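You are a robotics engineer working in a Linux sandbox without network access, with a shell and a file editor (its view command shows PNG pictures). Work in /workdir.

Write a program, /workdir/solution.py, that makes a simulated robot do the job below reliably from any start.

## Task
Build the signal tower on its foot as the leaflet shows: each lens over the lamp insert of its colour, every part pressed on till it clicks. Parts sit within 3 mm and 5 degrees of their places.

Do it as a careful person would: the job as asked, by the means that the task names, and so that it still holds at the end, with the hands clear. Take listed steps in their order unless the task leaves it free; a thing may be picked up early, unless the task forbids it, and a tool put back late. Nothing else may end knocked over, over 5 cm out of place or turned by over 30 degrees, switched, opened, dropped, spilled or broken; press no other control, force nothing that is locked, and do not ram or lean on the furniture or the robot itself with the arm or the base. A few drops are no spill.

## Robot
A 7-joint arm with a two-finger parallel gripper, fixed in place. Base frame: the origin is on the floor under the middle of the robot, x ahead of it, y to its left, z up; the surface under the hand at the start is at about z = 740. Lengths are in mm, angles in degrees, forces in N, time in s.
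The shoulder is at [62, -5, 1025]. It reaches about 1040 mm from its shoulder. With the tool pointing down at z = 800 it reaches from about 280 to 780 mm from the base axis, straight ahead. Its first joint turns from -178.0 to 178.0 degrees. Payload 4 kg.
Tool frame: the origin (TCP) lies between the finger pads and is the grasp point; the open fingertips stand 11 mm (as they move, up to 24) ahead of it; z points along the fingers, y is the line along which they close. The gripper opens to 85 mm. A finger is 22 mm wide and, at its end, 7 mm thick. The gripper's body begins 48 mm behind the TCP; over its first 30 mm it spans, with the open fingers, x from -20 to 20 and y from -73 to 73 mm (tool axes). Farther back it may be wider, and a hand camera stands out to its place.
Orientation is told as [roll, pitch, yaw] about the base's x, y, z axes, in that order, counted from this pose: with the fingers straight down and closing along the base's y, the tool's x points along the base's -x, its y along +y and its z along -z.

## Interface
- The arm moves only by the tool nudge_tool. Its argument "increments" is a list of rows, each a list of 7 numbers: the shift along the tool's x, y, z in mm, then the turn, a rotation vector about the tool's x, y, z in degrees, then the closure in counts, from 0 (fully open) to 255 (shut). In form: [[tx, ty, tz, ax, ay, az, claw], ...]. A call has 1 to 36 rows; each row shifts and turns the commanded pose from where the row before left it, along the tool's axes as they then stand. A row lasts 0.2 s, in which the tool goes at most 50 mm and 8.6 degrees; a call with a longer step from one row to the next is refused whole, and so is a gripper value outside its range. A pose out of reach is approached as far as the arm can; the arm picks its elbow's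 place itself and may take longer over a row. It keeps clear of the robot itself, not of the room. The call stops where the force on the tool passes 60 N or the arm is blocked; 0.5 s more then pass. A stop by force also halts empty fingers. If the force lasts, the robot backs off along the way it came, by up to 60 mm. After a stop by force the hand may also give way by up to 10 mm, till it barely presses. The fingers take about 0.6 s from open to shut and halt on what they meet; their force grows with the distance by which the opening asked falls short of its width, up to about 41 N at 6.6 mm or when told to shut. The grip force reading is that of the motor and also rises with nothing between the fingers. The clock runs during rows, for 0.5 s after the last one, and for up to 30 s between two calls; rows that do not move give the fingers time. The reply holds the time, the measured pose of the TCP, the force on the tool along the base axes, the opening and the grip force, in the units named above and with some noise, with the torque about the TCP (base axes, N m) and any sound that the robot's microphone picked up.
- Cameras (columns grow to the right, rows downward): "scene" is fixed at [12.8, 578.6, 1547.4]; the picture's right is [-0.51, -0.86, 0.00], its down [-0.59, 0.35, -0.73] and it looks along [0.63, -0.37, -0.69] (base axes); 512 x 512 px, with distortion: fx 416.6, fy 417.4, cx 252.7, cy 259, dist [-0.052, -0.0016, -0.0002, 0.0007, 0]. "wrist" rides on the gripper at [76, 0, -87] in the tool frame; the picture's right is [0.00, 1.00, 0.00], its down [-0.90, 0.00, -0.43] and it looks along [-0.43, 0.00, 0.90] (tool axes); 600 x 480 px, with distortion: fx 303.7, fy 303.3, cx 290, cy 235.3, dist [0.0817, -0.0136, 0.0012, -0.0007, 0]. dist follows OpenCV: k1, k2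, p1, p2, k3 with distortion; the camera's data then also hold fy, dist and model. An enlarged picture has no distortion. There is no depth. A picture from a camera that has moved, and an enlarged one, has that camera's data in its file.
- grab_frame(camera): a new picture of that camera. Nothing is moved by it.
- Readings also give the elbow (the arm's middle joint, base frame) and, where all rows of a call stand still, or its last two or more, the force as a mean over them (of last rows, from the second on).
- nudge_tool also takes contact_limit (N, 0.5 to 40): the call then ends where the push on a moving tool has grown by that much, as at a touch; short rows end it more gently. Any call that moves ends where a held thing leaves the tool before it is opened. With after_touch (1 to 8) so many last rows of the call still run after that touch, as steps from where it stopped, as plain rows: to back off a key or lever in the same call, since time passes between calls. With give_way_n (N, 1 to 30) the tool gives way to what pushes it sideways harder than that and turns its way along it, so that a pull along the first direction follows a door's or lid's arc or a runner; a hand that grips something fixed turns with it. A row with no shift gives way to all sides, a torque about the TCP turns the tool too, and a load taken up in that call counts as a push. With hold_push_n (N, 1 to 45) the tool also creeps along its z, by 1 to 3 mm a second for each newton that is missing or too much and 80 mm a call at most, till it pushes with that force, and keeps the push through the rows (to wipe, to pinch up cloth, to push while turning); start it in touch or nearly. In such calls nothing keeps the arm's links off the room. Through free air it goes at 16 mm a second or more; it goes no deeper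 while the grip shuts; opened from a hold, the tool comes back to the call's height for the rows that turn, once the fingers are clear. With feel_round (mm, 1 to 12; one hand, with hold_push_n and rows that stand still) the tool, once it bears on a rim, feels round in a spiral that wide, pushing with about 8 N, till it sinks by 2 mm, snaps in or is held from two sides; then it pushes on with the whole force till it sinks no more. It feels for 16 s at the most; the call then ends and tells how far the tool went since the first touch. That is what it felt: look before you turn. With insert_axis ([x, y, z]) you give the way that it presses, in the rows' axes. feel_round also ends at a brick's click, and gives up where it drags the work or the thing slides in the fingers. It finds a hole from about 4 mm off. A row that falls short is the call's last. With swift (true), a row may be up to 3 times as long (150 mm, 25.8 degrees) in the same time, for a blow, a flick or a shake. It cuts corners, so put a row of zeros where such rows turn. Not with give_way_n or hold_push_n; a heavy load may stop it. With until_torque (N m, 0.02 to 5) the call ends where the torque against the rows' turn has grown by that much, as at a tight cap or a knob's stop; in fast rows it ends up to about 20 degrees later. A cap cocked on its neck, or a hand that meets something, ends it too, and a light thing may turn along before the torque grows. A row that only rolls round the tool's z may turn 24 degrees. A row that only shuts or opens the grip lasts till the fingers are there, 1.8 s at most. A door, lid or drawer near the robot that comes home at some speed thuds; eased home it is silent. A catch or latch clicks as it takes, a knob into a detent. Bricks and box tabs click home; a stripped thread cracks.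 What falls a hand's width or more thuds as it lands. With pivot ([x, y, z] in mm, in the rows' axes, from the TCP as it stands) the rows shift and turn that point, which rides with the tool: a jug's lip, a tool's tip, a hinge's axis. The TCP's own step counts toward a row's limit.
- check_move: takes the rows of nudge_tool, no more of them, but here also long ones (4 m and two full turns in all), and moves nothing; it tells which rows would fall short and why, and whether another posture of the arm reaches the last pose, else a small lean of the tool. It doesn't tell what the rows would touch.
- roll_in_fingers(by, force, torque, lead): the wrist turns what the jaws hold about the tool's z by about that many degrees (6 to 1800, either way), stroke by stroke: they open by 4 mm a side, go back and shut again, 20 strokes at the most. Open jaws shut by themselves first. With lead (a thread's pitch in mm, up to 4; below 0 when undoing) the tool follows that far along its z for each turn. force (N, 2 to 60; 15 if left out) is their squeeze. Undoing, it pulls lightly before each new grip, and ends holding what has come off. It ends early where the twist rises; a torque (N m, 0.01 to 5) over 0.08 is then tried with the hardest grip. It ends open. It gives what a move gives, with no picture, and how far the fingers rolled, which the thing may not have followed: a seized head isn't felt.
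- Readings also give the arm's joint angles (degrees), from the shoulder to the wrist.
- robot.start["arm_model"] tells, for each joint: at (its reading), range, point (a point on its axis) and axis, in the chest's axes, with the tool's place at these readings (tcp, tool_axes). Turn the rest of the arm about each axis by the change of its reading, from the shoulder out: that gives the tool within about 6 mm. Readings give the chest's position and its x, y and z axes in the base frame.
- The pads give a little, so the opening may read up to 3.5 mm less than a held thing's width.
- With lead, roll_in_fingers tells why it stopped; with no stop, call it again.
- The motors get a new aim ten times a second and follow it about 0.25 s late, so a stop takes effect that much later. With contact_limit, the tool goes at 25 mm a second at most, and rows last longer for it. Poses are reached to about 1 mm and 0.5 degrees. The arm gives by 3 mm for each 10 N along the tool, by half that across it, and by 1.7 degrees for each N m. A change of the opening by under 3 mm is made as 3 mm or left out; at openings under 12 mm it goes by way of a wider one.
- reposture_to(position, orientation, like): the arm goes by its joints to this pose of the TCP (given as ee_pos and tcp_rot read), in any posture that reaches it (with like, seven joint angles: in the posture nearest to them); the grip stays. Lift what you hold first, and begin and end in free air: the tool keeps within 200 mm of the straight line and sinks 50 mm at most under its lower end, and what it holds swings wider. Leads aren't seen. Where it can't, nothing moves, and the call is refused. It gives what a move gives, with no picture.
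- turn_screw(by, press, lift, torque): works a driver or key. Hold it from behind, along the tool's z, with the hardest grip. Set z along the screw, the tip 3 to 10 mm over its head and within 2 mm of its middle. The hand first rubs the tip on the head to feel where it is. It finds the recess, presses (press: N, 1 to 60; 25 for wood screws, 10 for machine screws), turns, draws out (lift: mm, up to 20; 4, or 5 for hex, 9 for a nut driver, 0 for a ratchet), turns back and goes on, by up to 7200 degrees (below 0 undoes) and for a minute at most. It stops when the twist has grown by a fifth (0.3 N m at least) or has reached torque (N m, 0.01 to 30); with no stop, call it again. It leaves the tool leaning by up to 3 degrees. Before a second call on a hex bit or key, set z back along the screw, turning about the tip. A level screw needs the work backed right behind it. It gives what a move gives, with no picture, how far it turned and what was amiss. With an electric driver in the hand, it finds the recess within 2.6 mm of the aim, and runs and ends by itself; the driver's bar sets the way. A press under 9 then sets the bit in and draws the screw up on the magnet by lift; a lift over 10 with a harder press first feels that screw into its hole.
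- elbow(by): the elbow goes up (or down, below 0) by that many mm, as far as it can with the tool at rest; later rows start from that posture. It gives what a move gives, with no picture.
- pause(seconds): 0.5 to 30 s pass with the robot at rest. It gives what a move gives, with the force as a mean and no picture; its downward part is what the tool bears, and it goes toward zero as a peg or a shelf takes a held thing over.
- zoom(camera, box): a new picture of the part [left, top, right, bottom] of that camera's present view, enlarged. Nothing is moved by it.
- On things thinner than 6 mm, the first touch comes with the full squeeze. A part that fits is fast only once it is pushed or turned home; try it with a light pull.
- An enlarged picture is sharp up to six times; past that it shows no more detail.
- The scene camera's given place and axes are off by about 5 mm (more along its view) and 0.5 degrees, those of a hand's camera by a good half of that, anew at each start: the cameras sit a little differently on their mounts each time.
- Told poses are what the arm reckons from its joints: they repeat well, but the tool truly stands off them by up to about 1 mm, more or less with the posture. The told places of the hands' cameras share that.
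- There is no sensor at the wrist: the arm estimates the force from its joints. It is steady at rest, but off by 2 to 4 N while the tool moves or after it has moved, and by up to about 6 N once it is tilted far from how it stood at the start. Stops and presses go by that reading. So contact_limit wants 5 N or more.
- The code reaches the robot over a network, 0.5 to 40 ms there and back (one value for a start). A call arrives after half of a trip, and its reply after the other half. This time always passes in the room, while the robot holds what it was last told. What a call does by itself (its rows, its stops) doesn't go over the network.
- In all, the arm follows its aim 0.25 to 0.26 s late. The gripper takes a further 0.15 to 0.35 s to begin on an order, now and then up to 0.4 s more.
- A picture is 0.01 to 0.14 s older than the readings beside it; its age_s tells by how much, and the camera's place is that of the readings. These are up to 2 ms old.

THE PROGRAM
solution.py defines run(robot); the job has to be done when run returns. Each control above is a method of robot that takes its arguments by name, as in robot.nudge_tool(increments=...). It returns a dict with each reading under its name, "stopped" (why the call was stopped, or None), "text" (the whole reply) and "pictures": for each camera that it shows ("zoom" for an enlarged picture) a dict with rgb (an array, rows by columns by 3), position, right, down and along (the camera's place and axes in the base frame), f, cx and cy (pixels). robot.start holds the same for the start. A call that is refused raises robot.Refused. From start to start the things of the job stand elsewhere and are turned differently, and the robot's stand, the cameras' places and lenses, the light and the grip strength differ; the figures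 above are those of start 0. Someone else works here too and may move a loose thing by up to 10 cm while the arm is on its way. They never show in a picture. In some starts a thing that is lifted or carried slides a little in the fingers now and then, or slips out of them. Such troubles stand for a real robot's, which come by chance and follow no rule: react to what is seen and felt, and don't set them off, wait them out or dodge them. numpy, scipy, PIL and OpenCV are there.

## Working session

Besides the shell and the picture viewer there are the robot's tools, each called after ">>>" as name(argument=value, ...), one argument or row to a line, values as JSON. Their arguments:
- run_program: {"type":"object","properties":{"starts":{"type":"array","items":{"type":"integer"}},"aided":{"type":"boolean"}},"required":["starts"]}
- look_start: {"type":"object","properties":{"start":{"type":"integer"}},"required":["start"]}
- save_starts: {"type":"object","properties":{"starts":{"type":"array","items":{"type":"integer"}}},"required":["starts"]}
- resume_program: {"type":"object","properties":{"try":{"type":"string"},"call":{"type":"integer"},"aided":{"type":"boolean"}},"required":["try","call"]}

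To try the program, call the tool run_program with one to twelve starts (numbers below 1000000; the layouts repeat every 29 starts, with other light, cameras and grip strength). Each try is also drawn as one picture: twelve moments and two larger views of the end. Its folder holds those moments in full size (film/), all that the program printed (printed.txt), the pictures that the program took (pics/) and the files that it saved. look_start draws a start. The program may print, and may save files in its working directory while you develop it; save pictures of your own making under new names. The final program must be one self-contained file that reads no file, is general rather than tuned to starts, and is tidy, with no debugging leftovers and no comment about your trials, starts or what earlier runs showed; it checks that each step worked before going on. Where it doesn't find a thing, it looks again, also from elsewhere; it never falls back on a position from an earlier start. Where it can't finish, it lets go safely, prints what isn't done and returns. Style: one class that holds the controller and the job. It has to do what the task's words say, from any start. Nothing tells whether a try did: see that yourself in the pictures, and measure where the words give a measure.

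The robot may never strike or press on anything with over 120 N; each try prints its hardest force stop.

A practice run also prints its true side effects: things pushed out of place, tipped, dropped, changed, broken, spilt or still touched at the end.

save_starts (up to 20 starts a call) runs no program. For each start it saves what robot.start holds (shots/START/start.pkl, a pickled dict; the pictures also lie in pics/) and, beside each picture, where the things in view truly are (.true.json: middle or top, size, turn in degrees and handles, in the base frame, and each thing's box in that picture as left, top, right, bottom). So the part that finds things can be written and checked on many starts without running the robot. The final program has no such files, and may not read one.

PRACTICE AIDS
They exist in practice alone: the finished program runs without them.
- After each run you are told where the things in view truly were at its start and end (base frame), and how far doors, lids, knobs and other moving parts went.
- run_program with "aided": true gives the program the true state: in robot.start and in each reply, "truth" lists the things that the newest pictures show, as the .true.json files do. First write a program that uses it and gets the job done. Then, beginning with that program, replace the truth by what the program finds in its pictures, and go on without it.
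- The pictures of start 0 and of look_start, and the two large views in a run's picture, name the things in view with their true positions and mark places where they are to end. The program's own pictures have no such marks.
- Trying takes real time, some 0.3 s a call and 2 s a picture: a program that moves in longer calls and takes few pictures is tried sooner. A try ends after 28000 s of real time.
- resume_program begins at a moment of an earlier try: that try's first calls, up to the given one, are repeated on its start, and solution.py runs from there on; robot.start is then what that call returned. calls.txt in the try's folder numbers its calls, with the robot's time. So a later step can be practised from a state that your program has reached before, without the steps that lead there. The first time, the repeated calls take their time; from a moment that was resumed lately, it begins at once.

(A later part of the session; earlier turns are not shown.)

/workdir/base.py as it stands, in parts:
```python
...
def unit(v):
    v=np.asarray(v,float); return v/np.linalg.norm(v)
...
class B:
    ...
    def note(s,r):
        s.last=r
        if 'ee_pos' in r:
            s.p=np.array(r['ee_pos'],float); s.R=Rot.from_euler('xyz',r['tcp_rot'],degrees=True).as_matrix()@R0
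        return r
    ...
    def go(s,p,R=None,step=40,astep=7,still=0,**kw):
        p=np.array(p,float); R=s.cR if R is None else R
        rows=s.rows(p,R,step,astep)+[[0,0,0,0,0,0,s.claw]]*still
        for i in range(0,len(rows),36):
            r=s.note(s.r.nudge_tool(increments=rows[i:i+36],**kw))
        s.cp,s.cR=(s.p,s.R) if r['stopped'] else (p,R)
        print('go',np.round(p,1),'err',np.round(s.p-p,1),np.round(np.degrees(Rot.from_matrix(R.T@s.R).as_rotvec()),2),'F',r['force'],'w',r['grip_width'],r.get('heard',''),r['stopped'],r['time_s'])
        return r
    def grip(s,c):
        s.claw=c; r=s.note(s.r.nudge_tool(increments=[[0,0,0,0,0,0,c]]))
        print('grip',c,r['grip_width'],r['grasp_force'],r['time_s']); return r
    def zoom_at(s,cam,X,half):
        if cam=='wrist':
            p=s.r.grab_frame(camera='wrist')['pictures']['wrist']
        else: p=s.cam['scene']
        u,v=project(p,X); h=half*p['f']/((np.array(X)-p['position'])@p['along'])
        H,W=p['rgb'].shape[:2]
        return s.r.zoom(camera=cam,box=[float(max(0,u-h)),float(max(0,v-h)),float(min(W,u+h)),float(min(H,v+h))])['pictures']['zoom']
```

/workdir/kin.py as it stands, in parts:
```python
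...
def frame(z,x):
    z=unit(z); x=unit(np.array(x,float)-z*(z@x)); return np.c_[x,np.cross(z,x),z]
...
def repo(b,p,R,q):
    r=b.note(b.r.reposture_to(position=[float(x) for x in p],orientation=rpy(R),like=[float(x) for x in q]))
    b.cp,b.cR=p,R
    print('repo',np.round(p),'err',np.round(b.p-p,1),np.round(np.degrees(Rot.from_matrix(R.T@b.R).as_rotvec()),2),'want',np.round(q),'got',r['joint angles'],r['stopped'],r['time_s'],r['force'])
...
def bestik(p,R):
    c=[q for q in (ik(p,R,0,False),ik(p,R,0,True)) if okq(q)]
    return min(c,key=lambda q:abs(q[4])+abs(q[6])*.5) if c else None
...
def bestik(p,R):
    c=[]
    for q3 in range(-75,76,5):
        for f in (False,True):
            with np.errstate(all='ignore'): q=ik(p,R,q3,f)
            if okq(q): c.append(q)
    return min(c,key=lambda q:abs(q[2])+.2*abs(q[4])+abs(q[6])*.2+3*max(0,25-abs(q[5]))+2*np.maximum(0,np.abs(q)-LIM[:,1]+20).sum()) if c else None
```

View /workdir/tmp/a.png

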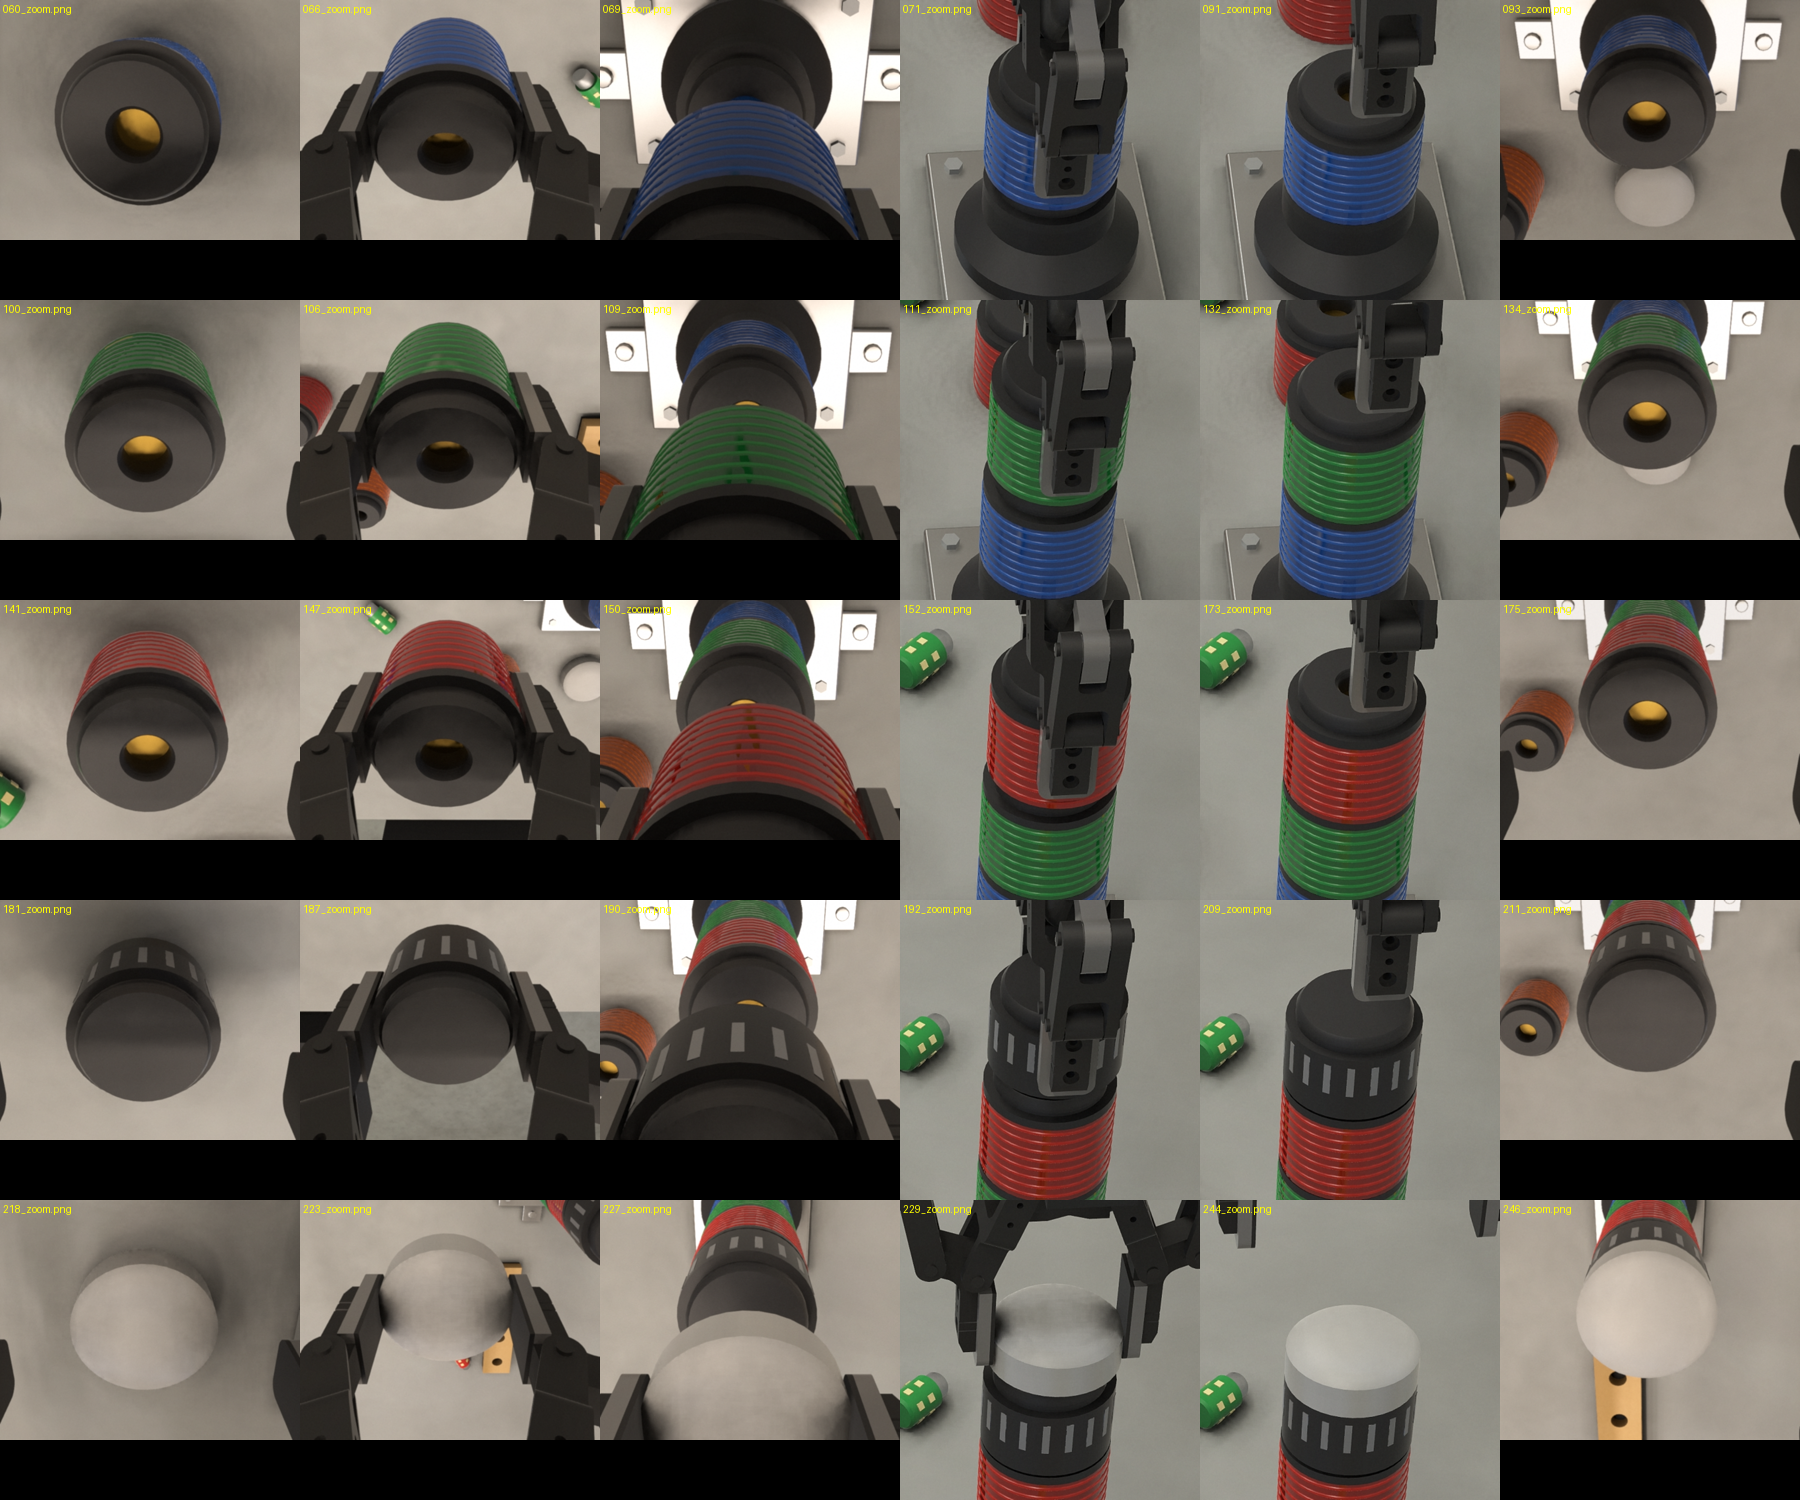

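```bash
cd /workdir; cat > t1.py <<'EOF'
Z=np.array([0,0,1.])
def truth(b,name):
    r=b.r.grab_frame(camera='scene')
    print([(t['name'],t['centre']) for t in r['truth'] if abs(t['centre'][0]-590)<5 and abs(t['centre'][1]+50)<5])
def run(robot):
    b=B(robot)
    b.grip(255)
    b.go([590,-50,992],contact_limit=6)
    for z in range(990,962,-2):
        r=b.go([590,-50,z],still=2)
        if r.get('heard'): print(r['text']); truth(b,'')
    b.go([590,-50,1030]); truth(b,''); b.zoom_at('scene',[590,-50,900],60)
EOF
cat base.py kin.py t1.py > solution.py; tail -5 runs/010_start2/calls.txt
```

```text
214 185.7 s nudge_tool
215 185.7 s grab_frame
216 185.7 s zoom
217 185.7 s grab_frame
218 185.8 s zoom
```

>>> resume_program(
  try="010_start2",
  call=173,
  aided=true,
)

```text
start 2: the program ran to its end; ended at 168 s after 20 calls; force stops 0; side effects: st buzzer is still touched; picture: runs/011_start2/film.png
truly, at the start (base frame, mm): blue lamp insert middle [518.0, -123.0, 750.0], turned -31.0 degrees; blue tower lens middle [585.0, 275.0, 765.0], turned -80.0 degrees; green lamp insert middle [561.0, 178.0, 750.0], turned 45.0 degrees; green tower lens middle [726.0, -47.0, 765.0], turned -137.0 degrees; orange lamp insert middle [638.0, -358.0, 750.0], turned -107.0 degrees; orange tower lens middle [488.0, 50.0, 765.0], turned 87.0 degrees; red lamp insert middle [504.0, -367.0, 750.0], turned -63.0 degrees; red tower lens middle [605.0, 104.0, 765.0], turned 88.0 degrees; black tower buzzer middle [428.0, -290.0, 758.0], turned -100.0 degrees; grey tower cap middle [484.0, -54.0, 749.0], turned 74.0 degrees; insert holder middle [560.0, -290.0, 748.0], turned -90.0 degrees
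truly, at the end (base frame, mm): blue tower lens middle [590.0, -50.0, 811.0], turned -77.0 degrees; green lamp insert middle [561.0, 178.0, 750.0], turned 45.0 degrees; green tower lens middle [590.0, -50.0, 854.0], turned -136.0 degrees; orange lamp insert middle [638.0, -358.0, 750.0], turned -107.0 degrees; orange tower lens middle [488.0, 50.0, 765.0], turned 87.0 degrees; red lamp insert middle [504.0, -367.0, 750.0], turned -63.0 degrees; red tower lens middle [590.0, -50.0, 897.0], turned 86.0 degrees; black tower buzzer middle [590.0, -50.0, 1020.0], turned -100.0 degrees; grey tower cap middle [484.0, -54.0, 749.0], turned 74.0 degrees; insert holder middle [560.0, -290.0, 748.0], turned -90.0 degrees; signal tower leaflet middle [929.0, 69.0, 873.0], turned -83.0 degrees
grip 255 53.2 33.0 148.5
go [590. -50. 992.] err [-0.1  0.5 -0.9] [0.  0.1 0. ] F [0.8, 2.7, -3.9] w 53.2  stopped in row 2: the force on the tool changed by as much as was asked; the commanded pose now lies on the row's line, as far along as the tool got 151.2
go [590. -50. 990.] err [-0.1 -0.5 -0.2] [0. 0. 0.] F [0.9, 2.3, -3.0] w 53.2  None 152.3
go [590. -50. 988.] err [-0.4 -0.5 -0.5] [0. 0. 0.] F [1.5, 1.7, -2.2] w 53.2  None 153.4
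go [590. -50. 986.] err [ 0.  -0.2 -0.6] [0. 0. 0.] F [1.1, 2.3, -2.0] w 53.2  None 154.5
go [590. -50. 984.] err [ 0.  -0.4 -0.6] [0. 0. 0.] F [1.3, 2.2, -0.6] w 53.2  None 155.6
go [590. -50. 982.] err [-0.1 -0.2 -0.3] [0. 0. 0.] F [1.3, 1.4, -0.6] w 53.2  None 156.7
go [590. -50. 980.] err [ 0.3 -0.2 -0.3] [0. 0. 0.] F [1.7, 2.5, -1.3] w 53.2  None 157.8
go [590. -50. 978.] err [ 0.2 -0.4 -0.8] [0. 0. 0.] F [2.1, 1.7, -2.0] w 53.2  None 158.9
go [590. -50. 976.] err [ 0.5 -0.2 -0.7] [0. 0. 0.] F [2.4, 1.4, -1.2] w 53.2  None 160.0
go [590. -50. 974.] err [ 0.3 -0.3 -0.4] [0. 0. 0.] F [1.8, 0.6, -1.0] w 53.2  None 161.1
go [590. -50. 972.] err [ 0.5 -0.2 -0.5] [0. 0. 0.] F [0.7, -0.2, -1.1] w 53.2  None 162.2
go [590. -50. 970.] err [ 0.6 -0.1 -1.1] [0. 0. 0.] F [-0.3, -0.2, -0.4] w 53.2  None 163.3
go [590. -50. 968.] err [-0.4  0.1 -0.5] [0. 0. 0.] F [0.5, -0.5, 0.2] w 53.2  None 164.4
go [590. -50. 966.] err [-0.4  0.1 -0.5] [0. 0. 0.] F [1.0, -0.3, -0.3] w 53.2  None 165.6
go [590. -50. 964.] err [-0.1  0.1 -0.3] [0. 0. 0.] F [1.0, 0.4, -0.9] w 53.2  None 166.7
go [ 590.  -50. 1030.] err [-0.2  0.1 -0.3] [0. 0. 0.] F [1.0, 3.3, -0.6] w 53.2  None 167.6
[('blue lamp insert', [590.0, -50.0, 801.0]), ('blue tower lens', [590.0, -50.0, 811.0]), ('green tower lens', [590.0, -50.0, 854.0]), ('red tower lens', [590.0, -50.0, 897.0]), ('black tower buzzer', [590.0, -50.0, 1020.0])]
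```

```bash
cd /workdir; cat > t1.py <<'EOF'
Z=np.array([0,0,1.])
def truth(b,name):
    r=b.r.grab_frame(camera='scene')
    print([(t['name'][:9],t['centre'][2],t['foot_top_z']) for t in r['truth'] if abs(t['centre'][0]-590)<5 and abs(t['centre'][1]+50)<5])
def run(robot):
    b=B(robot); b.claw=255
    for z in range(946,918,-2):
        r=b.go([590,-50,z],still=2)
        if r.get('heard'): truth(b,'')
    b.go(b.p); b.grip(0); b.go([590,-50,1030]); truth(b,''); b.zoom_at('scene',[590,-50,900],60)
EOF
cat base.py kin.py t1.py > solution.py
```

```text
(no output)
```

>>> resume_program(
  try="010_start2",
  call=173,
  aided=true,
)

```text
start 2: the program ran to its end; ended at 167 s after 22 calls; force stops 1, the hardest at 60 N; side effects: none; picture: runs/012_start2/film.png
truly, at the start (base frame, mm): blue lamp insert middle [518.0, -123.0, 750.0], turned -31.0 degrees; blue tower lens middle [585.0, 275.0, 765.0], turned -80.0 degrees; green lamp insert middle [561.0, 178.0, 750.0], turned 45.0 degrees; green tower lens middle [726.0, -47.0, 765.0], turned -137.0 degrees; orange lamp insert middle [638.0, -358.0, 750.0], turned -107.0 degrees; orange tower lens middle [488.0, 50.0, 765.0], turned 87.0 degrees; red lamp insert middle [504.0, -367.0, 750.0], turned -63.0 degrees; red tower lens middle [605.0, 104.0, 765.0], turned 88.0 degrees; black tower buzzer middle [428.0, -290.0, 758.0], turned -100.0 degrees; grey tower cap middle [484.0, -54.0, 749.0], turned 74.0 degrees; insert holder middle [560.0, -290.0, 748.0], turned -90.0 degrees
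truly, at the end (base frame, mm): blue tower lens middle [590.0, -50.0, 812.0], turned -76.0 degrees; green lamp insert middle [561.0, 178.0, 750.0], turned 45.0 degrees; green tower lens middle [590.0, -50.0, 855.0], turned -136.0 degrees; orange lamp insert middle [638.0, -358.0, 750.0], turned -107.0 degrees; orange tower lens middle [488.0, 50.0, 765.0], turned 87.0 degrees; red lamp insert middle [504.0, -367.0, 750.0], turned -63.0 degrees; red tower lens middle [590.0, -51.0, 898.0], turned 85.0 degrees; black tower buzzer middle [590.0, -51.0, 935.0], turned -101.0 degrees; grey tower cap middle [484.0, -54.0, 749.0], turned 74.0 degrees; insert holder middle [560.0, -290.0, 748.0], turned -90.0 degrees; signal tower leaflet middle [929.0, 69.0, 873.0], turned -83.0 degrees
go [590. -50. 946.] err [ 0.   0.2 -1.3] [0.  0.1 0. ] F [0.2, 0.0, -0.5] w 53.2  None 148.9
go [590. -50. 944.] err [0.1 0.1 0.5] [-0.1  0.1  0. ] F [-0.3, -0.3, 3.0] w 53.2  None 150.0
go [590. -50. 942.] err [0.2 0.  2.4] [-0.1  0.1  0. ] F [-0.8, 0.0, 4.9] w 53.2  None 151.1
go [590. -50. 940.] err [0.4 0.  4.4] [-0.1  0.2  0. ] F [-1.6, -0.2, 8.0] w 53.2  None 152.2
go [590. -50. 938.] err [0.2 0.  6.3] [-0.1  0.3  0. ] F [-0.8, -0.3, 10.5] w 53.2  None 153.3
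go [590. -50. 936.] err [ 0.5 -0.1  8.3] [-0.1  0.3  0. ] F [-3.0, -0.1, 14.2] w 53.2  None 154.4
go [590. -50. 934.] err [ 0.5  0.  10.1] [-0.1  0.5  0. ] F [-2.5, 0.1, 16.7] w 53.2  None 155.6
go [590. -50. 932.] err [ 0.1  0.  11.3] [-0.2  0.4  0. ] F [-3.8, -0.2, 18.7] w 53.2 snap None 156.7
[('blue towe', 811.0, [786.0, 836.0]), ('green tow', 854.0, [829.0, 879.0]), ('red tower', 897.0, [872.0, 922.0]), ('black tow', 934.0, [915.0, 953.0])]
go [590. -50. 930.] err [ 0.3 -0.1 13.1] [-0.2  0.4  0. ] F [-4.7, 1.0, 20.9] w 53.2 pop None 157.8
[('blue towe', 811.0, [786.0, 836.0]), ('green tow', 854.0, [829.0, 879.0]), ('red tower', 897.0, [872.0, 922.0]), ('black tow', 934.0, [915.0, 953.0])]
go [590. -50. 928.] err [ 0.6 -0.4 15. ] [-0.2  0.6  0. ] F [-4.7, 1.1, 20.0] w 53.2  None 158.9
go [590. -50. 926.] err [ 0.4 -0.3 17.1] [-0.2  0.6 -0.1] F [0.6, 1.3, -0.7] w 53.2  stopped in row 3: the force on the tool passed its limit at 60 N (the readings are from after the stop); the commanded pose is now the measured one 160.0
go [590. -50. 924.] err [ 1.3 -0.4 18.9] [-0.1  1.   0. ] F [-6.4, 2.2, 30.3] w 53.2  None 161.1
go [590. -50. 922.] err [ 2.  -0.2 21.1] [-0.1  0.8  0. ] F [-6.3, 1.9, 32.9] w 53.2  None 162.2
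go [590. -50. 920.] err [ 2.2 -0.2 23.1] [0.  0.9 0. ] F [-8.5, 3.6, 36.8] w 53.2  None 163.4
go [592.2 -50.2 943.1] err [0.1 0.1 0.1] [0.1 0.  0. ] F [-1.5, 1.8, 2.3] w 53.2  None 164.1
grip 0 85.2 0.0 165.4
go [ 590.  -50. 1030.] err [ 1.1 -0.1  0. ] [0.1 0.1 0. ] F [1.9, 2.1, 1.1] w 85.2  None 166.6
[('blue towe', 812.0, [787.0, 837.0]), ('green tow', 855.0, [830.0, 880.0]), ('red tower', 898.0, [873.0, 923.0]), ('black tow', 935.0, [917.0, 954.0])]
```

```bash
cd /workdir; grep -n ' 98.6 s' runs/010_start2/calls.txt; cat > t1.py <<'EOF'
Z=np.array([0,0,1.])
def truth(b,name):
    r=b.r.grab_frame(camera='scene')
    print([(t['name'][:9],t['centre'],t['tilt']) for t in r['truth'] if abs(t['centre'][0]-590)<15 and abs(t['centre'][1]+50)<15])
def step(b,p):
    rows=b.rows(p,b.cR)+[[0,0,0,0,0,0,b.claw]]*2
    r=b.note(b.r.nudge_tool(increments=rows)); b.cp=p if not r['stopped'] else b.p
    print(np.round(p-p0,1),np.round(b.p-p0,1),r['tcp_rot'],r.get('mean force'),r['moment'],r.get('heard',''),r['stopped'] or '')
    if r.get('heard'): truth(b,'')
    return r
def run(robot):
    global p0
    b=B(robot); b.claw=255; p0=b.p.copy()
    for d in range(0,40,2):
        r=step(b,p0+[0,d,0])
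        if r.get('heard'): break
    for d2 in range(d,-1,-4): step(b,p0+[0,d2,0])
    step(b,p0); truth(b,'')
    for d in range(0,22,2):
        r=step(b,p0+[-.3*d,0,-d])
    step(b,p0); truth(b,'')
    for d in range(0,30,2):
        r=step(b,p0+[0,0,d])
        if r.get('heard'): break
    truth(b,'')
EOF
cat base.py kin.py t1.py > solution.py
```

```text
111:111 98.6 s nudge_tool
```

>>> resume_program(
  try="010_start2",
  call=111,
  aided=true,
)

```text
start 2: the program ran to its end; ended at 121 s after 27 calls; force stops 0; side effects: st green lens is still touched; picture: runs/013_start2/film.png
truly, at the start (base frame, mm): blue lamp insert middle [518.0, -123.0, 750.0], turned -31.0 degrees; blue tower lens middle [585.0, 275.0, 765.0], turned -80.0 degrees; green lamp insert middle [561.0, 178.0, 750.0], turned 45.0 degrees; green tower lens middle [726.0, -47.0, 765.0], turned -137.0 degrees; orange lamp insert middle [638.0, -358.0, 750.0], turned -107.0 degrees; orange tower lens middle [488.0, 50.0, 765.0], turned 87.0 degrees; red lamp insert middle [504.0, -367.0, 750.0], turned -63.0 degrees; red tower lens middle [605.0, 104.0, 765.0], turned 88.0 degrees; black tower buzzer middle [428.0, -290.0, 758.0], turned -100.0 degrees; grey tower cap middle [484.0, -54.0, 749.0], turned 74.0 degrees; insert holder middle [560.0, -290.0, 748.0], turned -90.0 degrees
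truly, at the end (base frame, mm): blue tower lens middle [590.0, -50.0, 814.0], turned -75.0 degrees; green lamp insert middle [561.0, 178.0, 750.0], turned 45.0 degrees; green tower lens middle [591.0, -50.0, 858.0], turned -136.0 degrees; orange lamp insert middle [638.0, -358.0, 750.0], turned -107.0 degrees; orange tower lens middle [488.0, 50.0, 765.0], turned 87.0 degrees; red lamp insert middle [504.0, -367.0, 750.0], turned -63.0 degrees; red tower lens middle [605.0, 104.0, 765.0], turned 88.0 degrees; black tower buzzer middle [428.0, -290.0, 758.0], turned -100.0 degrees; grey tower cap middle [484.0, -54.0, 749.0], turned 74.0 degrees; insert holder middle [560.0, -290.0, 748.0], turned -90.0 degrees; signal tower leaflet middle [929.0, 69.0, 873.0], turned -83.0 degrees
 0.1 0. ] [0.1, 0.1, 179.9] [1.05, -0.04, -1.76] [-0.46, -0.09, -0.05]  
[0. 4. 0.] [ 0.1  0.9 -0.1] [0.6, 0.0, -180.0] [1.19, -2.13, -2.0] [-0.58, 0.01, 0.02] pop 
[('blue lamp', [590.0, -50.0, 801.0], 0), ('blue towe', [590.0, -49.0, 811.0], 1), ('green tow', [590.0, -49.0, 855.0], 1)]
[0. 4. 0.] [0.1 0.9 0. ] [0.6, 0.0, -180.0] [1.44, -2.26, -2.16] [-0.57, -0.03, 0.01]  
[0. 0. 0.] [-0.1 -0.2 -0.2] [0.0, 0.1, -179.9] [1.61, 1.38, -0.98] [-0.34, -0.04, 0.0]  
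[0. 0. 0.] [-0.1 -0.3 -0.2] [0.0, 0.1, -179.9] [1.63, 1.45, -0.95] [-0.32, -0.04, 0.0]  
[('blue lamp', [590.0, -50.0, 801.0], 0), ('blue towe', [590.0, -50.0, 811.0], 0), ('green tow', [590.0, -50.0, 854.0], 0)]
[0. 0. 0.] [-0.1 -0.3 -0.2] [0.0, 0.1, -179.9] [1.66, 1.41, -0.97] [-0.33, -0.04, 0.01]  
[-0.6  0.  -2. ] [ 0.1 -0.3 -0.3] [0.0, 0.1, -179.9] [2.32, 1.13, 1.79] [-0.35, 0.05, 0.04]  
[-1.2  0.  -4. ] [ 0.1 -0.3 -0.3] [0.0, 0.2, -179.9] [3.07, 1.05, 5.35] [-0.3, 0.11, 0.04]  
[-1.8  0.  -6. ] [ 0.  -0.3 -0.3] [0.0, 0.3, -179.9] [3.62, 0.99, 8.53] [-0.32, 0.19, 0.03]  
[-2.4  0.  -8. ] [ 0.1 -0.3 -0.3] [0.0, 0.2, -179.9] [3.16, 1.01, 11.47] [-0.31, 0.23, 0.04]  
[ -3.   0. -10.] [ 0.  -0.3 -0.3] [0.0, 0.3, -179.9] [3.65, 0.98, 14.52] [-0.29, 0.28, 0.03]  
[ -3.6   0.  -12. ] [-0.3 -0.4 -0.2] [0.0, 0.5, -179.9] [1.87, 2.14, 18.44] [-0.27, 0.27, 0.0] snap 
[('blue lamp', [590.0, -50.0, 801.0], 0), ('blue towe', [590.0, -50.0, 811.0], 0), ('green tow', [590.0, -50.0, 854.0], 0)]
[ -4.2   0.  -14. ] [-0.3 -0.4 -0.2] [0.0, 0.6, -180.0] [3.07, 1.04, 20.91] [-0.25, 0.27, 0.02]  
[ -4.8   0.  -16. ] [-0.3 -0.4 -0.3] [0.0, 0.8, -180.0] [1.99, 2.25, 24.13] [-0.24, 0.24, -0.01]  
[ -5.4   0.  -18. ] [-0.4 -0.4 -0.3] [0.0, 1.0, -180.0] [2.33, 2.26, 26.9] [-0.26, 0.23, -0.02]  
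[ -6.   0. -20.] [-0.4 -0.4 -0.5] [0.0, 1.2, -180.0] [0.82, 2.39, 30.12] [-0.25, 0.18, -0.03]  
[0. 0. 0.] [ 0.  -0.4 -0.5] [0.1, 0.2, 179.9] [2.89, 2.16, -1.49] [-0.57, -0.27, -0.05]  
[('blue lamp', [590.0, -50.0, 801.0], 0), ('blue towe', [590.0, -50.0, 811.0], 0), ('green tow', [590.0, -50.0, 854.0], 0)]
[0. 0. 0.] [ 0.  -0.4 -0.5] [0.1, 0.2, 179.9] [1.71, 2.9, -3.48] [-0.62, -0.24, -0.05]  
[0. 0. 2.] [ 0.7 -0.5  2.8] [0.0, -0.4, 180.0] [1.33, 1.98, -4.53] [-0.19, -0.09, 0.09] pop 
[('blue lamp', [590.0, -50.0, 801.0], 0), ('blue towe', [590.0, -50.0, 814.0], 1), ('green tow', [591.0, -50.0, 858.0], 1)]
[('blue lamp', [590.0, -50.0, 801.0], 0), ('blue towe', [590.0, -50.0, 814.0], 1), ('green tow', [591.0, -50.0, 858.0], 1)]
```

```bash
cd /workdir; python3 - <<'EOF'
s=open('t1.py').read()
s=s[:s.index('def run')]+'''def run(robot):
    global p0
    b=B(robot); b.claw=255; p0=b.p.copy(); print(p0,b.last['joint angles'])
    for d in np.arange(0,20,.5):
        r=step(b,p0+[0.3*d,0,d])
        if r.get('heard'): break
    step(b,p0)
    for d in [4,8,12,14,16,8,4,2,0]: r=step(b,p0+[-.2*d,0,-d])
    for d in np.arange(0,20,.5):
        r=step(b,p0+[d,0,0])
        if r.get('heard'): break
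    step(b,p0)
    for d in [8,16,8,6]: r=step(b,p0+[-.2*d,0,-d])
    for d in np.arange(0,20,1):
        r=step(b,p0+[-1.2,d,-6])
        if r.get('heard'): break
'''
open('t1.py','w').write(s)
EOF
cat base.py kin.py t1.py > solution.py
```

```text
(no output)
```

>>> resume_program(
  try="010_start2",
  call=111,
  aided=true,
)

```text
start 2: the program ran to its end; ended at 191 s after 86 calls; force stops 0; side effects: st green lens is still touched; picture: runs/014_start2/film.png
truly, at the start (base frame, mm): blue lamp insert middle [518.0, -123.0, 750.0], turned -31.0 degrees; blue tower lens middle [585.0, 275.0, 765.0], turned -80.0 degrees; green lamp insert middle [561.0, 178.0, 750.0], turned 45.0 degrees; green tower lens middle [726.0, -47.0, 765.0], turned -137.0 degrees; orange lamp insert middle [638.0, -358.0, 750.0], turned -107.0 degrees; orange tower lens middle [488.0, 50.0, 765.0], turned 87.0 degrees; red lamp insert middle [504.0, -367.0, 750.0], turned -63.0 degrees; red tower lens middle [605.0, 104.0, 765.0], turned 88.0 degrees; black tower buzzer middle [428.0, -290.0, 758.0], turned -100.0 degrees; grey tower cap middle [484.0, -54.0, 749.0], turned 74.0 degrees; insert holder middle [560.0, -290.0, 748.0], turned -90.0 degrees
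truly, at the end (base frame, mm): blue tower lens middle [590.0, -50.0, 811.0], turned -74.0 degrees; green lamp insert middle [561.0, 178.0, 750.0], turned 45.0 degrees; green tower lens middle [590.0, -50.0, 854.0], turned -136.0 degrees; orange lamp insert middle [638.0, -358.0, 750.0], turned -107.0 degrees; orange tower lens middle [488.0, 50.0, 765.0], turned 87.0 degrees; red lamp insert middle [504.0, -367.0, 750.0], turned -63.0 degrees; red tower lens middle [605.0, 104.0, 765.0], turned 88.0 degrees; black tower buzzer middle [428.0, -290.0, 758.0], turned -100.0 degrees; grey tower cap middle [484.0, -54.0, 749.0], turned 74.0 degrees; insert holder middle [560.0, -290.0, 748.0], turned -90.0 degrees; signal tower leaflet middle [929.0, 69.0, 873.0], turned -83.0 degrees
 5.05] [-0.31, 0.27, 0.06]  
[0. 0. 0.] [ 3.4 -0.3  0.9] [0.0, 1.1, -179.9] [5.05, 1.08, -0.95] [-0.13, -0.47, 0.01]  
[-1.6  0.  -8. ] [ 3.  -0.3 -1.4] [0.1, 1.3, -179.9] [2.48, 2.11, 9.69] [-0.37, -0.49, -0.02]  
[ -3.2   0.  -16. ] [ 0.1 -0.1 -3.2] [0.0, 1.2, -179.9] [-1.69, 3.06, 18.2] [-0.39, -0.36, 0.14] snap 
[('blue towe', [590.0, -50.0, 811.0], 0), ('green tow', [590.0, -50.0, 854.0], 0)]
[-1.6  0.  -8. ] [ 0.2 -0.1 -3.2] [0.0, 1.1, -179.9] [-0.25, 2.14, 5.73] [-0.38, -0.58, 0.16]  
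[-1.2  0.  -6. ] [ 0.2 -0.1 -3.2] [0.0, 0.9, -179.9] [-0.61, 2.19, 2.49] [-0.37, -0.57, 0.16]  
[-1.2  0.  -6. ] [ 0.3 -0.1 -3.2] [0.0, 0.9, -179.9] [-0.6, 2.21, 2.59] [-0.43, -0.61, 0.17]  
[-1.2  1.  -6. ] [ 0.3 -0.1 -3.2] [0.0, 0.9, -179.9] [-0.69, 1.22, 2.6] [-0.36, -0.53, 0.19]  
[-1.2  2.  -6. ] [ 0.3  0.  -3.2] [0.1, 0.9, -179.9] [-0.78, 0.0, 2.67] [-0.4, -0.56, 0.21]  
[-1.2  3.  -6. ] [ 0.3  0.  -3.2] [0.1, 0.9, -179.9] [-0.87, -1.23, 2.69] [-0.38, -0.54, 0.22]  
[-1.2  4.  -6. ] [ 0.3  0.  -3.2] [0.1, 0.9, -180.0] [-0.86, -2.27, 2.68] [-0.36, -0.56, 0.22]  
[-1.2  5.  -6. ] [ 0.3  0.  -3.2] [0.1, 0.8, -180.0] [-0.86, -2.56, 2.67] [-0.38, -0.54, 0.23]  
[-1.2  6.  -6. ] [ 0.3  0.  -3.2] [0.2, 0.9, 180.0] [0.87, -3.86, 2.29] [-0.38, -0.55, 0.23]  
[-1.2  7.  -6. ] [ 0.3  0.1 -3.2] [0.2, 0.9, 179.9] [0.78, -5.07, 2.21] [-0.35, -0.55, 0.22]  
[-1.2  8.  -6. ] [ 0.3  0.1 -3.2] [0.2, 0.9, 179.8] [0.64, -6.22, 2.21] [-0.32, -0.54, 0.22]  
[-1.2  9.  -6. ] [ 0.3  0.1 -3.2] [0.2, 0.9, 179.7] [0.58, -7.47, 2.15] [-0.49, -0.45, 0.16]  
[-1.2 10.  -6. ] [ 0.4  0.1 -3.2] [0.3, 0.7, 179.6] [0.03, -8.0, 1.47] [-0.82, -0.33, 0.18]  
[-1.2 11.  -6. ] [ 0.4  0.2 -3.3] [0.5, 0.7, 179.6] [1.89, -8.61, 2.82] [-0.43, -0.07, -0.06]  
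[-1.2 12.  -6. ] [ 0.4  0.2 -3.3] [0.5, 0.7, 179.5] [1.8, -10.51, 2.72] [-0.06, -0.27, -0.11]  
[-1.2 13.  -6. ] [ 0.4  0.2 -3.4] [0.5, 0.7, 179.5] [2.56, -12.21, 1.23] [-0.63, 0.16, -0.06]  
[-1.2 14.  -6. ] [ 0.4  0.2 -3.4] [0.6, 0.7, 179.4] [2.41, -12.94, 1.49] [-0.54, 0.0, 0.05]  
[-1.2 15.  -6. ] [ 0.4  0.2 -3.4] [0.7, 0.7, 179.4] [1.96, -14.26, 3.19] [-0.43, 0.04, 0.02]  
[-1.2 16.  -6. ] [ 0.4  0.2 -3.4] [0.6, 0.7, 179.3] [2.11, -16.05, 2.74] [-0.62, -0.16, 0.23]  
[-1.2 17.  -6. ] [ 0.4  0.2 -3.4] [0.6, 0.7, 179.3] [2.01, -18.77, 2.77] [-0.5, 0.01, 0.09]  
[-1.2 18.  -6. ] [ 0.4  0.3 -3.4] [0.6, 0.7, 179.2] [2.02, -18.78, 2.6] [-0.54, -0.05, -0.07]  
[-1.2 19.  -6. ] [ 0.4  0.2 -3.4] [0.6, 0.7, 179.2] [2.96, -18.72, 2.0] [-0.76, -0.13, 0.02]
```

```bash
cd /workdir; cat $(ls -d runs/* | tail -1)/printed.txt | cut -c1-130 | head -70
```

```text
[590.  -50.1 861.2] [-5.9, 40.2, -0.5, 83.9, 0.4, 55.9, 5.3]
[0. 0. 0.] [0. 0. 0.] [0.0, 0.1, 180.0] [0.41, 2.72, 0.48] [-0.43, 0.0, -0.07]  
[0.1 0.  0.5] [0. 0. 0.] [0.0, 0.1, 180.0] [1.24, 2.66, -2.12] [-0.45, -0.06, -0.08]  
[0.3 0.  1. ] [0.1 0.  0. ] [0.0, 0.0, 180.0] [-1.62, 2.87, -2.2] [-0.45, -0.05, -0.08]  
[0.5 0.  1.5] [0.1 0.  0. ] [0.0, 0.0, 180.0] [-1.64, 2.88, -4.19] [-0.47, -0.07, -0.07]  
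[0.6 0.  2. ] [0.1 0.  0. ] [0.0, 0.0, 180.0] [-1.69, 2.9, -4.2] [-0.47, -0.08, -0.09]  
[0.8 0.  2.5] [0.1 0.  0. ] [0.0, 0.0, 180.0] [-1.65, 2.88, -6.83] [-0.49, -0.11, -0.08]  
[0.9 0.  3. ] [0.1 0.  0. ] [0.0, 0.0, 180.0] [-1.67, 2.87, -6.85] [-0.49, -0.07, -0.08]  
[1.  0.  3.5] [ 3.5 -0.9  6.8] [0.0, 0.3, -179.9] [0.39, -0.15, 2.26] [-0.15, -0.01, 0.05] pop 
[('blue towe', [594.0, -51.0, 818.0], 0), ('green tow', [594.0, -51.0, 861.0], 0)]
[0. 0. 0.] [ 3.3 -0.8  6.8] [0.0, 0.4, -179.9] [1.55, -0.44, 7.27] [-0.1, 0.07, 0.1]  
[-0.8  0.  -4. ] [ 3.5 -0.9  6.7] [-0.1, 0.5, -179.9] [1.35, -0.86, 13.17] [-0.05, 0.17, 0.07]  
[-1.6  0.  -8. ] [ 4.9 -1.1  5.6] [-0.2, 0.9, -180.0] [3.1, -1.01, 16.82] [-0.05, 0.23, -0.03]  
[ -2.4   0.  -12. ] [ 6.6 -1.   4.5] [-0.2, 1.4, 180.0] [5.5, -0.6, 20.4] [-0.03, 0.09, -0.02]  
[ -2.8   0.  -14. ] [ 7.2 -0.9  4. ] [-0.2, 1.6, -180.0] [7.24, -0.9, 21.85] [0.01, 0.04, -0.04]  
[ -3.2   0.  -16. ] [ 8.  -1.3  3. ] [-0.2, 1.9, 180.0] [8.25, -1.05, 23.02] [0.03, -0.05, -0.04]  
[-1.6  0.  -8. ] [ 1.4 -0.6 -1.3] [0.1, 0.8, -179.9] [0.07, 1.67, 9.23] [-0.36, -0.21, 0.04]  
[-0.8  0.  -4. ] [ 1.4 -0.5 -0.8] [0.0, 0.7, -179.9] [1.66, 1.57, 3.34] [-0.3, -0.19, -0.04]  
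[-0.4  0.  -2. ] [ 1.6 -0.6 -0.8] [0.0, 0.6, -179.9] [2.91, 1.84, 2.54] [-0.31, -0.17, -0.04]  
[0. 0. 0.] [ 1.7 -0.6 -0.6] [0.0, 0.5, -179.9] [4.54, 1.75, -0.73] [-0.31, -0.2, -0.04]  
[0. 0. 0.] [ 1.7 -0.6 -0.6] [0.0, 0.5, -179.9] [4.46, 1.79, -0.58] [-0.34, -0.22, -0.04]  
[0.5 0.  0. ] [ 1.7 -0.6 -0.6] [0.0, 0.5, -179.9] [4.42, 1.75, -0.59] [-0.36, -0.21, -0.04]  
[1. 0. 0.] [ 1.7 -0.2 -0.1] [0.0, 0.3, -179.9] [2.96, 1.42, -1.28] [-0.21, 0.0, -0.11]  
[1.5 0.  0. ] [ 1.7 -0.3  0. ] [0.0, 0.2, -179.9] [2.36, 1.56, -1.17] [-0.22, 0.05, -0.11]  
[2. 0. 0.] [ 2.8 -0.5  0.4] [0.0, 0.1, -179.9] [0.98, 0.99, -0.26] [-0.2, 0.08, 0.06]  
[2.5 0.  0. ] [ 2.8 -0.5  0.1] [0.0, 0.1, -179.9] [1.11, 1.13, -0.77] [-0.18, 0.08, 0.06]  
[3. 0. 0.] [ 3.1 -0.5 -0.2] [0.0, -0.1, -179.9] [0.16, 0.96, -1.63] [-0.15, 0.29, 0.07]  
[3.5 0.  0. ] [ 3.5 -0.6  0.3] [0.0, -0.2, -179.9] [-0.8, 0.62, -1.51] [-0.07, 0.31, 0.05]  
[4. 0. 0.] [ 3.5 -0.6 -0.1] [0.0, -0.3, -179.9] [-1.1, 0.61, -1.17] [-0.08, 0.31, 0.05]  
[4.5 0.  0. ] [ 3.9 -0.6  0. ] [-0.1, -0.5, -179.9] [-2.29, 1.24, -0.78] [-0.16, 0.35, 0.0]  
[5. 0. 0.] [ 3.9 -0.6 -0.1] [-0.1, -0.5, -179.9] [-2.28, 1.25, -0.79] [-0.17, 0.35, 0.01]  
[5.5 0.  0. ] [ 4.  -0.6 -0.1] [-0.1, -0.5, -179.9] [-2.61, 1.27, -0.82] [-0.16, 0.35, 0.0]  
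[6. 0. 0.] [ 4.2 -0.5 -0.2] [-0.1, -0.8, -179.9] [-3.87, 1.37, -0.16] [-0.19, 0.45, 0.05]  
[6.5 0.  0. ] [ 4.3 -0.5 -0.2] [-0.1, -0.8, -179.9] [-4.21, 1.44, -0.16] [-0.17, 0.46, 0.05]  
[7. 0. 0.] [ 4.3 -0.5 -0.2] [-0.1, -0.8, -179.9] [-4.32, 1.43, 0.01] [-0.17, 0.44, 0.05]  
[7.5 0.  0. ] [ 4.7 -0.5 -0.2] [-0.1, -1.0, -179.9] [-5.73, 1.48, 0.19] [-0.18, 0.48, 0.01]  
[8. 0. 0.] [ 4.7 -0.5 -0.2] [-0.1, -1.0, -179.9] [-5.72, 1.45, 0.14] [-0.2, 0.51, 0.02]  
[8.5 0.  0. ] [ 5.2 -0.6 -0.1] [-0.1, -1.2, -179.9] [-7.38, 1.57, 1.45] [-0.22, 0.45, -0.02]  
[9. 0. 0.] [ 5.3 -0.6  0. ] [-0.1, -1.1, -179.9] [-7.15, 1.59, 1.47] [-0.26, 0.44, -0.03]  
[9.5 0.  0. ] [ 6.  -0.7  0. ] [-0.2, -1.1, -179.9] [-7.77, 1.56, 2.85] [-0.19, 0.49, -0.02]  
[10.  0.  0.] [ 6.3 -0.7  0.2] [-0.2, -1.1, -179.9] [-7.81, 1.63, 2.94] [-0.22, 0.47, 0.0]  
[10.5  0.   0. ] [ 6.5 -0.7  0.2] [-0.2, -1.1, -179.9] [-7.56, 1.65, 3.09] [-0.22, 0.44, -0.01]  
[11.  0.  0.] [11.8 -0.5  2.1] [-0.1, -0.1, -179.9] [-4.89, 1.84, 2.59] [-0.37, -0.04, 0.03]  
[11.5  0.   0. ] [11.8 -0.5  2.1] [-0.1, -0.1, -179.9] [-1.71, 2.58, 2.8] [-0.33, -0.08, 0.03]  
[12.  0.  0.] [12.1 -0.5  2. ] [-0.1, -0.3, -179.9] [-2.63, 1.62, 2.16] [-0.29, 0.06, 0.08]  
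[12.5  0.   0. ] [12.1 -0.5  2. ] [-0.1, -0.3, -179.9] [-2.65, 1.6, 2.2] [-0.3, 0.08, 0.08]  
[13.  0.  0.] [12.2 -0.5  2. ] [-0.1, -0.4, -179.9] [-3.06, 1.57, 2.34] [-0.32, 0.07, 0.09]  
[13.5  0.   0. ] [12.6 -0.6  1.8] [-0.1, -0.6, -179.9] [-5.15, 1.76, 2.67] [-0.3, 0.1, 0.06]  
[14.  0.  0.] [15.5 -0.5  2.7] [-0.1, 0.1, -179.9] [-1.01, 0.9, 1.76] [-0.32, -0.14, 0.08]  
[14.5  0.   0. ] [15.8 -0.5  2.6] [-0.1, -0.1, -179.9] [-1.4, 0.61, 1.59] [-0.21, 0.03, 0.11]  
[15.  0.  0.] [15.8 -0.5  2.6] [-0.1, -0.1, -179.9] [-1.5, 0.57, 1.64] [-0.19, 0.05, 0.11]  
[15.5  0.   0. ] [16.  -0.5  2.6] [-0.1, -0.1, -179.9] [-1.82, 0.59, 1.74] [-0.23, 0.07, 0.11]  
[16.  0.  0.] [17.6 -0.4  2.6] [-0.1, 0.0, -179.9] [-0.53, 0.91, 2.87] [-0.2, 0.06, 0.07]  
[16.5  0.   0. ] [17.6 -0.4  2.6] [-0.1, 0.0, -179.9] [-0.57, 0.89, 2.87] [-0.22, 0.08, 0.07]  
[17.  0.  0.] [17.8 -0.4  2.6] [-0.1, -0.1, -179.9] [-1.22, 0.91, 2.78] [-0.21, 0.11, 0.07]  
[17.5  0.   0. ] [17.8 -0.4  2.6] [-0.1, -0.1, -179.9] [-1.19, 0.89, 2.87] [-0.21, 0.09, 0.07]  
[18.  0.  0.] [18.1 -0.4  2.5] [-0.1, -0.3, -179.9] [-2.23, 0.68, 3.9] [-0.17, 0.22, 0.04]  
[18.5  0.   0. ] [18.4 -0.7  2.5] [-0.1, -0.4, -179.9] [-2.61, 0.71, 3.92] [-0.14, 0.24, 0.04]  
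[19.  0.  0.] [18.4 -0.7  2.5] [-0.1, -0.4, -179.9] [-2.58, 0.71, 4.09] [-0.18, 0.24, 0.04]  
[19.5  0.   0. ] [18.7 -0.8  2.4] [-0.1, -0.5, -179.9] [-4.22, 1.44, 5.05] [-0.31, 0.27, 0.06]  
[0. 0. 0.] [ 3.4 -0.3  0.9] [0.0, 1.1, -179.9] [5.05, 1.08, -0.95] [-0.13, -0.47, 0.01]  
[-1.6  0.  -8. ] [ 3.  -0.3 -1.4] [0.1, 1.3, -179.9] [2.48, 2.11, 9.69] [-0.37, -0.49, -0.02]  
[ -3.2   0.  -16. ] [ 0.1 -0.1 -3.2] [0.0, 1.2, -179.9] [-1.69, 3.06, 18.2] [-0.39, -0.36, 0.14] snap 
[('blue towe', [590.0, -50.0, 811.0], 0), ('green tow', [590.0, -50.0, 854.0], 0)]
[-1.6  0.  -8. ] [ 0.2 -0.1 -3.2] [0.0, 1.1, -179.9] [-0.25, 2.14, 5.73] [-0.38, -0.58, 0.16]  
[-1.2  0.  -6. ] [ 0.2 -0.1 -3.2] [0.0, 0.9, -179.9] [-0.61, 2.19, 2.49] [-0.37, -0.57, 0.16]  
[-1.2  0.  -6. ] [ 0.3 -0.1 -3.2] [0.0, 0.9, -179.9] [-0.6, 2.21, 2.59] [-0.43, -0.61, 0.17]  
[-1.2  1.  -6. ] [ 0.3 -0.1 -3.2] [0.0, 0.9, -179.9] [-0.69, 1.22, 2.6] [-0.36, -0.53, 0.19]  
[-1.2  2.  -6. ] [ 0.3  0.  -3.2] [0.1, 0.9, -179.9] [-0.78, 0.0, 2.67] [-0.4, -0.56, 0.21]  
[-1.2  3.  -6. ] [ 0.3  0.  -3.2] [0.1, 0.9, -179.9] [-0.87, -1.23, 2.69] [-0.38, -0.54, 0.22]  
```

```bash
cd /workdir; cat > t1.py <<'EOF'
Z=np.array([0,0,1.])
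LOG=[]
def step(b,p,tag,n=1):
    rows=b.rows(p,b.cR,n=n)+[[0,0,0,0,0,0,b.claw]]*2
    r=b.note(b.r.nudge_tool(increments=rows)); b.cp=p if not r['stopped'] else b.p
    LOG.append(dict(tag=tag,cp=p,cR=b.cR,p=b.p,R=b.R,F=r.get('mean force'),M=r['moment'],q=r['joint angles'],st=r['stopped']))
    return r
def run(robot):
    import pickle
    b=B(robot)
    F=np.array([640,300,793.])
    b.grip(255)
    R=frame(-Z,[640,300,0]); p=F+Z*120; repo(b,p,R,bestik(p,R))
    for ax in np.eye(3):
        for d in list(np.arange(0,3,.3))+list(np.arange(3,-.1,-.3)): step(b,p+ax*d,'free')
    for k,(C,R) in enumerate([(F,frame(-Z,[640,300,0])),(F,frame(-Z,[-300,640,0])),(F,frame([.4,.2,-1],Z)),(np.array([420,0,740.]),frame(-Z,[1,0,0])),(np.array([560,-150,740.]),frame([0,-1,-1],Z))]):
        low=min((R@[x,0,24])[2] for x in (-11,11))
        p=C-Z*low; h=p+Z*100; repo(b,h,R,bestik(h,R))
        u=unit(p*[1,1,0]); v=np.cross(Z,u)
        step(b,p+Z*5,f'air{k}',4)
        for d in [0,2,4,6,8,10,12,14]: step(b,p-Z*d-u*d*.3,f'c{k}')
        q=p-Z*14-u*4.2
        for e in [u,v]:
            for d in [2,4,2,0,-2,-4,-2,0]: step(b,q+e*d,f'c{k}')
        for d in [12,10,8,6,4,2,0,-2,-5]: step(b,p-Z*d-u*max(d,0)*.3,f'c{k}')
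        step(b,h,'up',4)
    pickle.dump(LOG,open('log_compliance.pkl','wb'))
EOF
cat base.py kin.py t1.py > solution.py
```

```text
(no output)
```

>>> run_program(
  starts=[0],
)

```text
start 0: the program ran to its end; ended at 304 s after 246 calls; force stops 0; side effects: none; picture: runs/015_start0/film.png
truly, at the start (base frame, mm): blue lamp insert middle [573.0, 230.0, 750.0], turned -118.0 degrees; blue tower lens middle [495.0, 408.0, 765.0], turned 66.0 degrees; green lamp insert middle [730.0, -92.0, 750.0], turned -19.0 degrees; green tower lens middle [506.0, 239.0, 765.0], turned -67.0 degrees; orange lamp insert middle [686.0, 261.0, 758.0], turned -108.0 degrees; orange tower lens middle [679.0, 625.0, 765.0], turned -111.0 degrees; red lamp insert middle [517.0, 89.0, 750.0], turned 118.0 degrees; red tower lens middle [652.0, 510.0, 765.0], turned -79.0 degrees; black tower buzzer middle [699.0, 171.0, 758.0], turned 99.0 degrees; grey tower cap middle [792.0, 59.0, 749.0], turned -37.0 degrees; insert holder middle [610.0, 60.0, 748.0], turned -90.0 degrees
truly, at the end (base frame, mm): blue lamp insert middle [573.0, 230.0, 750.0], turned -118.0 degrees; blue tower lens middle [495.0, 408.0, 765.0], turned 66.0 degrees; green lamp insert middle [730.0, -92.0, 750.0], turned -19.0 degrees; green tower lens middle [506.0, 239.0, 765.0], turned -67.0 degrees; orange lamp insert middle [686.0, 261.0, 758.0], turned -108.0 degrees; orange tower lens middle [679.0, 625.0, 765.0], turned -111.0 degrees; red lamp insert middle [517.0, 89.0, 750.0], turned 118.0 degrees; red tower lens middle [652.0, 510.0, 765.0], turned -79.0 degrees; black tower buzzer middle [699.0, 171.0, 758.0], turned 99.0 degrees; grey tower cap middle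 [792.0, 59.0, 749.0], turned -37.0 degrees; insert holder middle [610.0, 60.0, 748.0], turned -90.0 degrees
grip 255 0.0 32.7 1.4
repo [640. 300. 913.] err [-0.2  0.8  0.4] [-0.   -0.1  -0.09] want [27. 54.  0. 44.  0. 81. -2.] got [26.9, 54.5, -1.3, 43.9, 1.1, 81.6, -2.6] None 9.6 [-0.9, -0.7, -0.5]
repo [640. 300. 917.] err [ 0.   0.6 -0.1] [ 0.    0.   -0.09] want [27. 54.  0. 44.  0. 82. -2.] got [26.9, 54.4, -1.3, 43.5, 1.1, 82.1, -2.6] None 80.9 [-1.8, 1.6, -0.9]
repo [640. 300. 917.] err [ 0.3 -0.1 -0.6] [-0.1  -0.2  -0.09] want [27. 54.  0. 44.  0. 82. 88.] got [26.3, 54.3, -3.1, 43.9, 2.7, 81.7, 86.8] None 126.5 [-0.4, 0.3, 0.0]
repo [640. 300. 919.] err [0.7 0.  0.4] [ 0.01  0.11 -0.03] want [28. 37.  0. 83.  1. 36. -1.] got [28.0, 37.3, 1.0, 82.8, -0.5, 35.7, -0.4] None 172.2 [-0.7, -1.7, -0.8]
repo [420.   0. 864.] err [-0.3 -0.2 -0.3] [ 0.1  0.1 -0. ] want [  0.  22.   0. 118.   0.  40.   0.] got [0.3, 22.0, 0.9, 118.2, -0.7, 39.7, 1.0] None 214.9 [-0.4, -0.8, -0.4]
repo [ 560. -150.  865.] err [-0.1  0.4 -0. ] [-0.21 -0.    0.21] want [   8.   45.    0.   94. -127.  -62.   47.] got [7.0, 45.4, -1.2, 93.7, -126.8, -62.6, 46.8] None 264.1 [-0.7, 0.3, -2.2]
```

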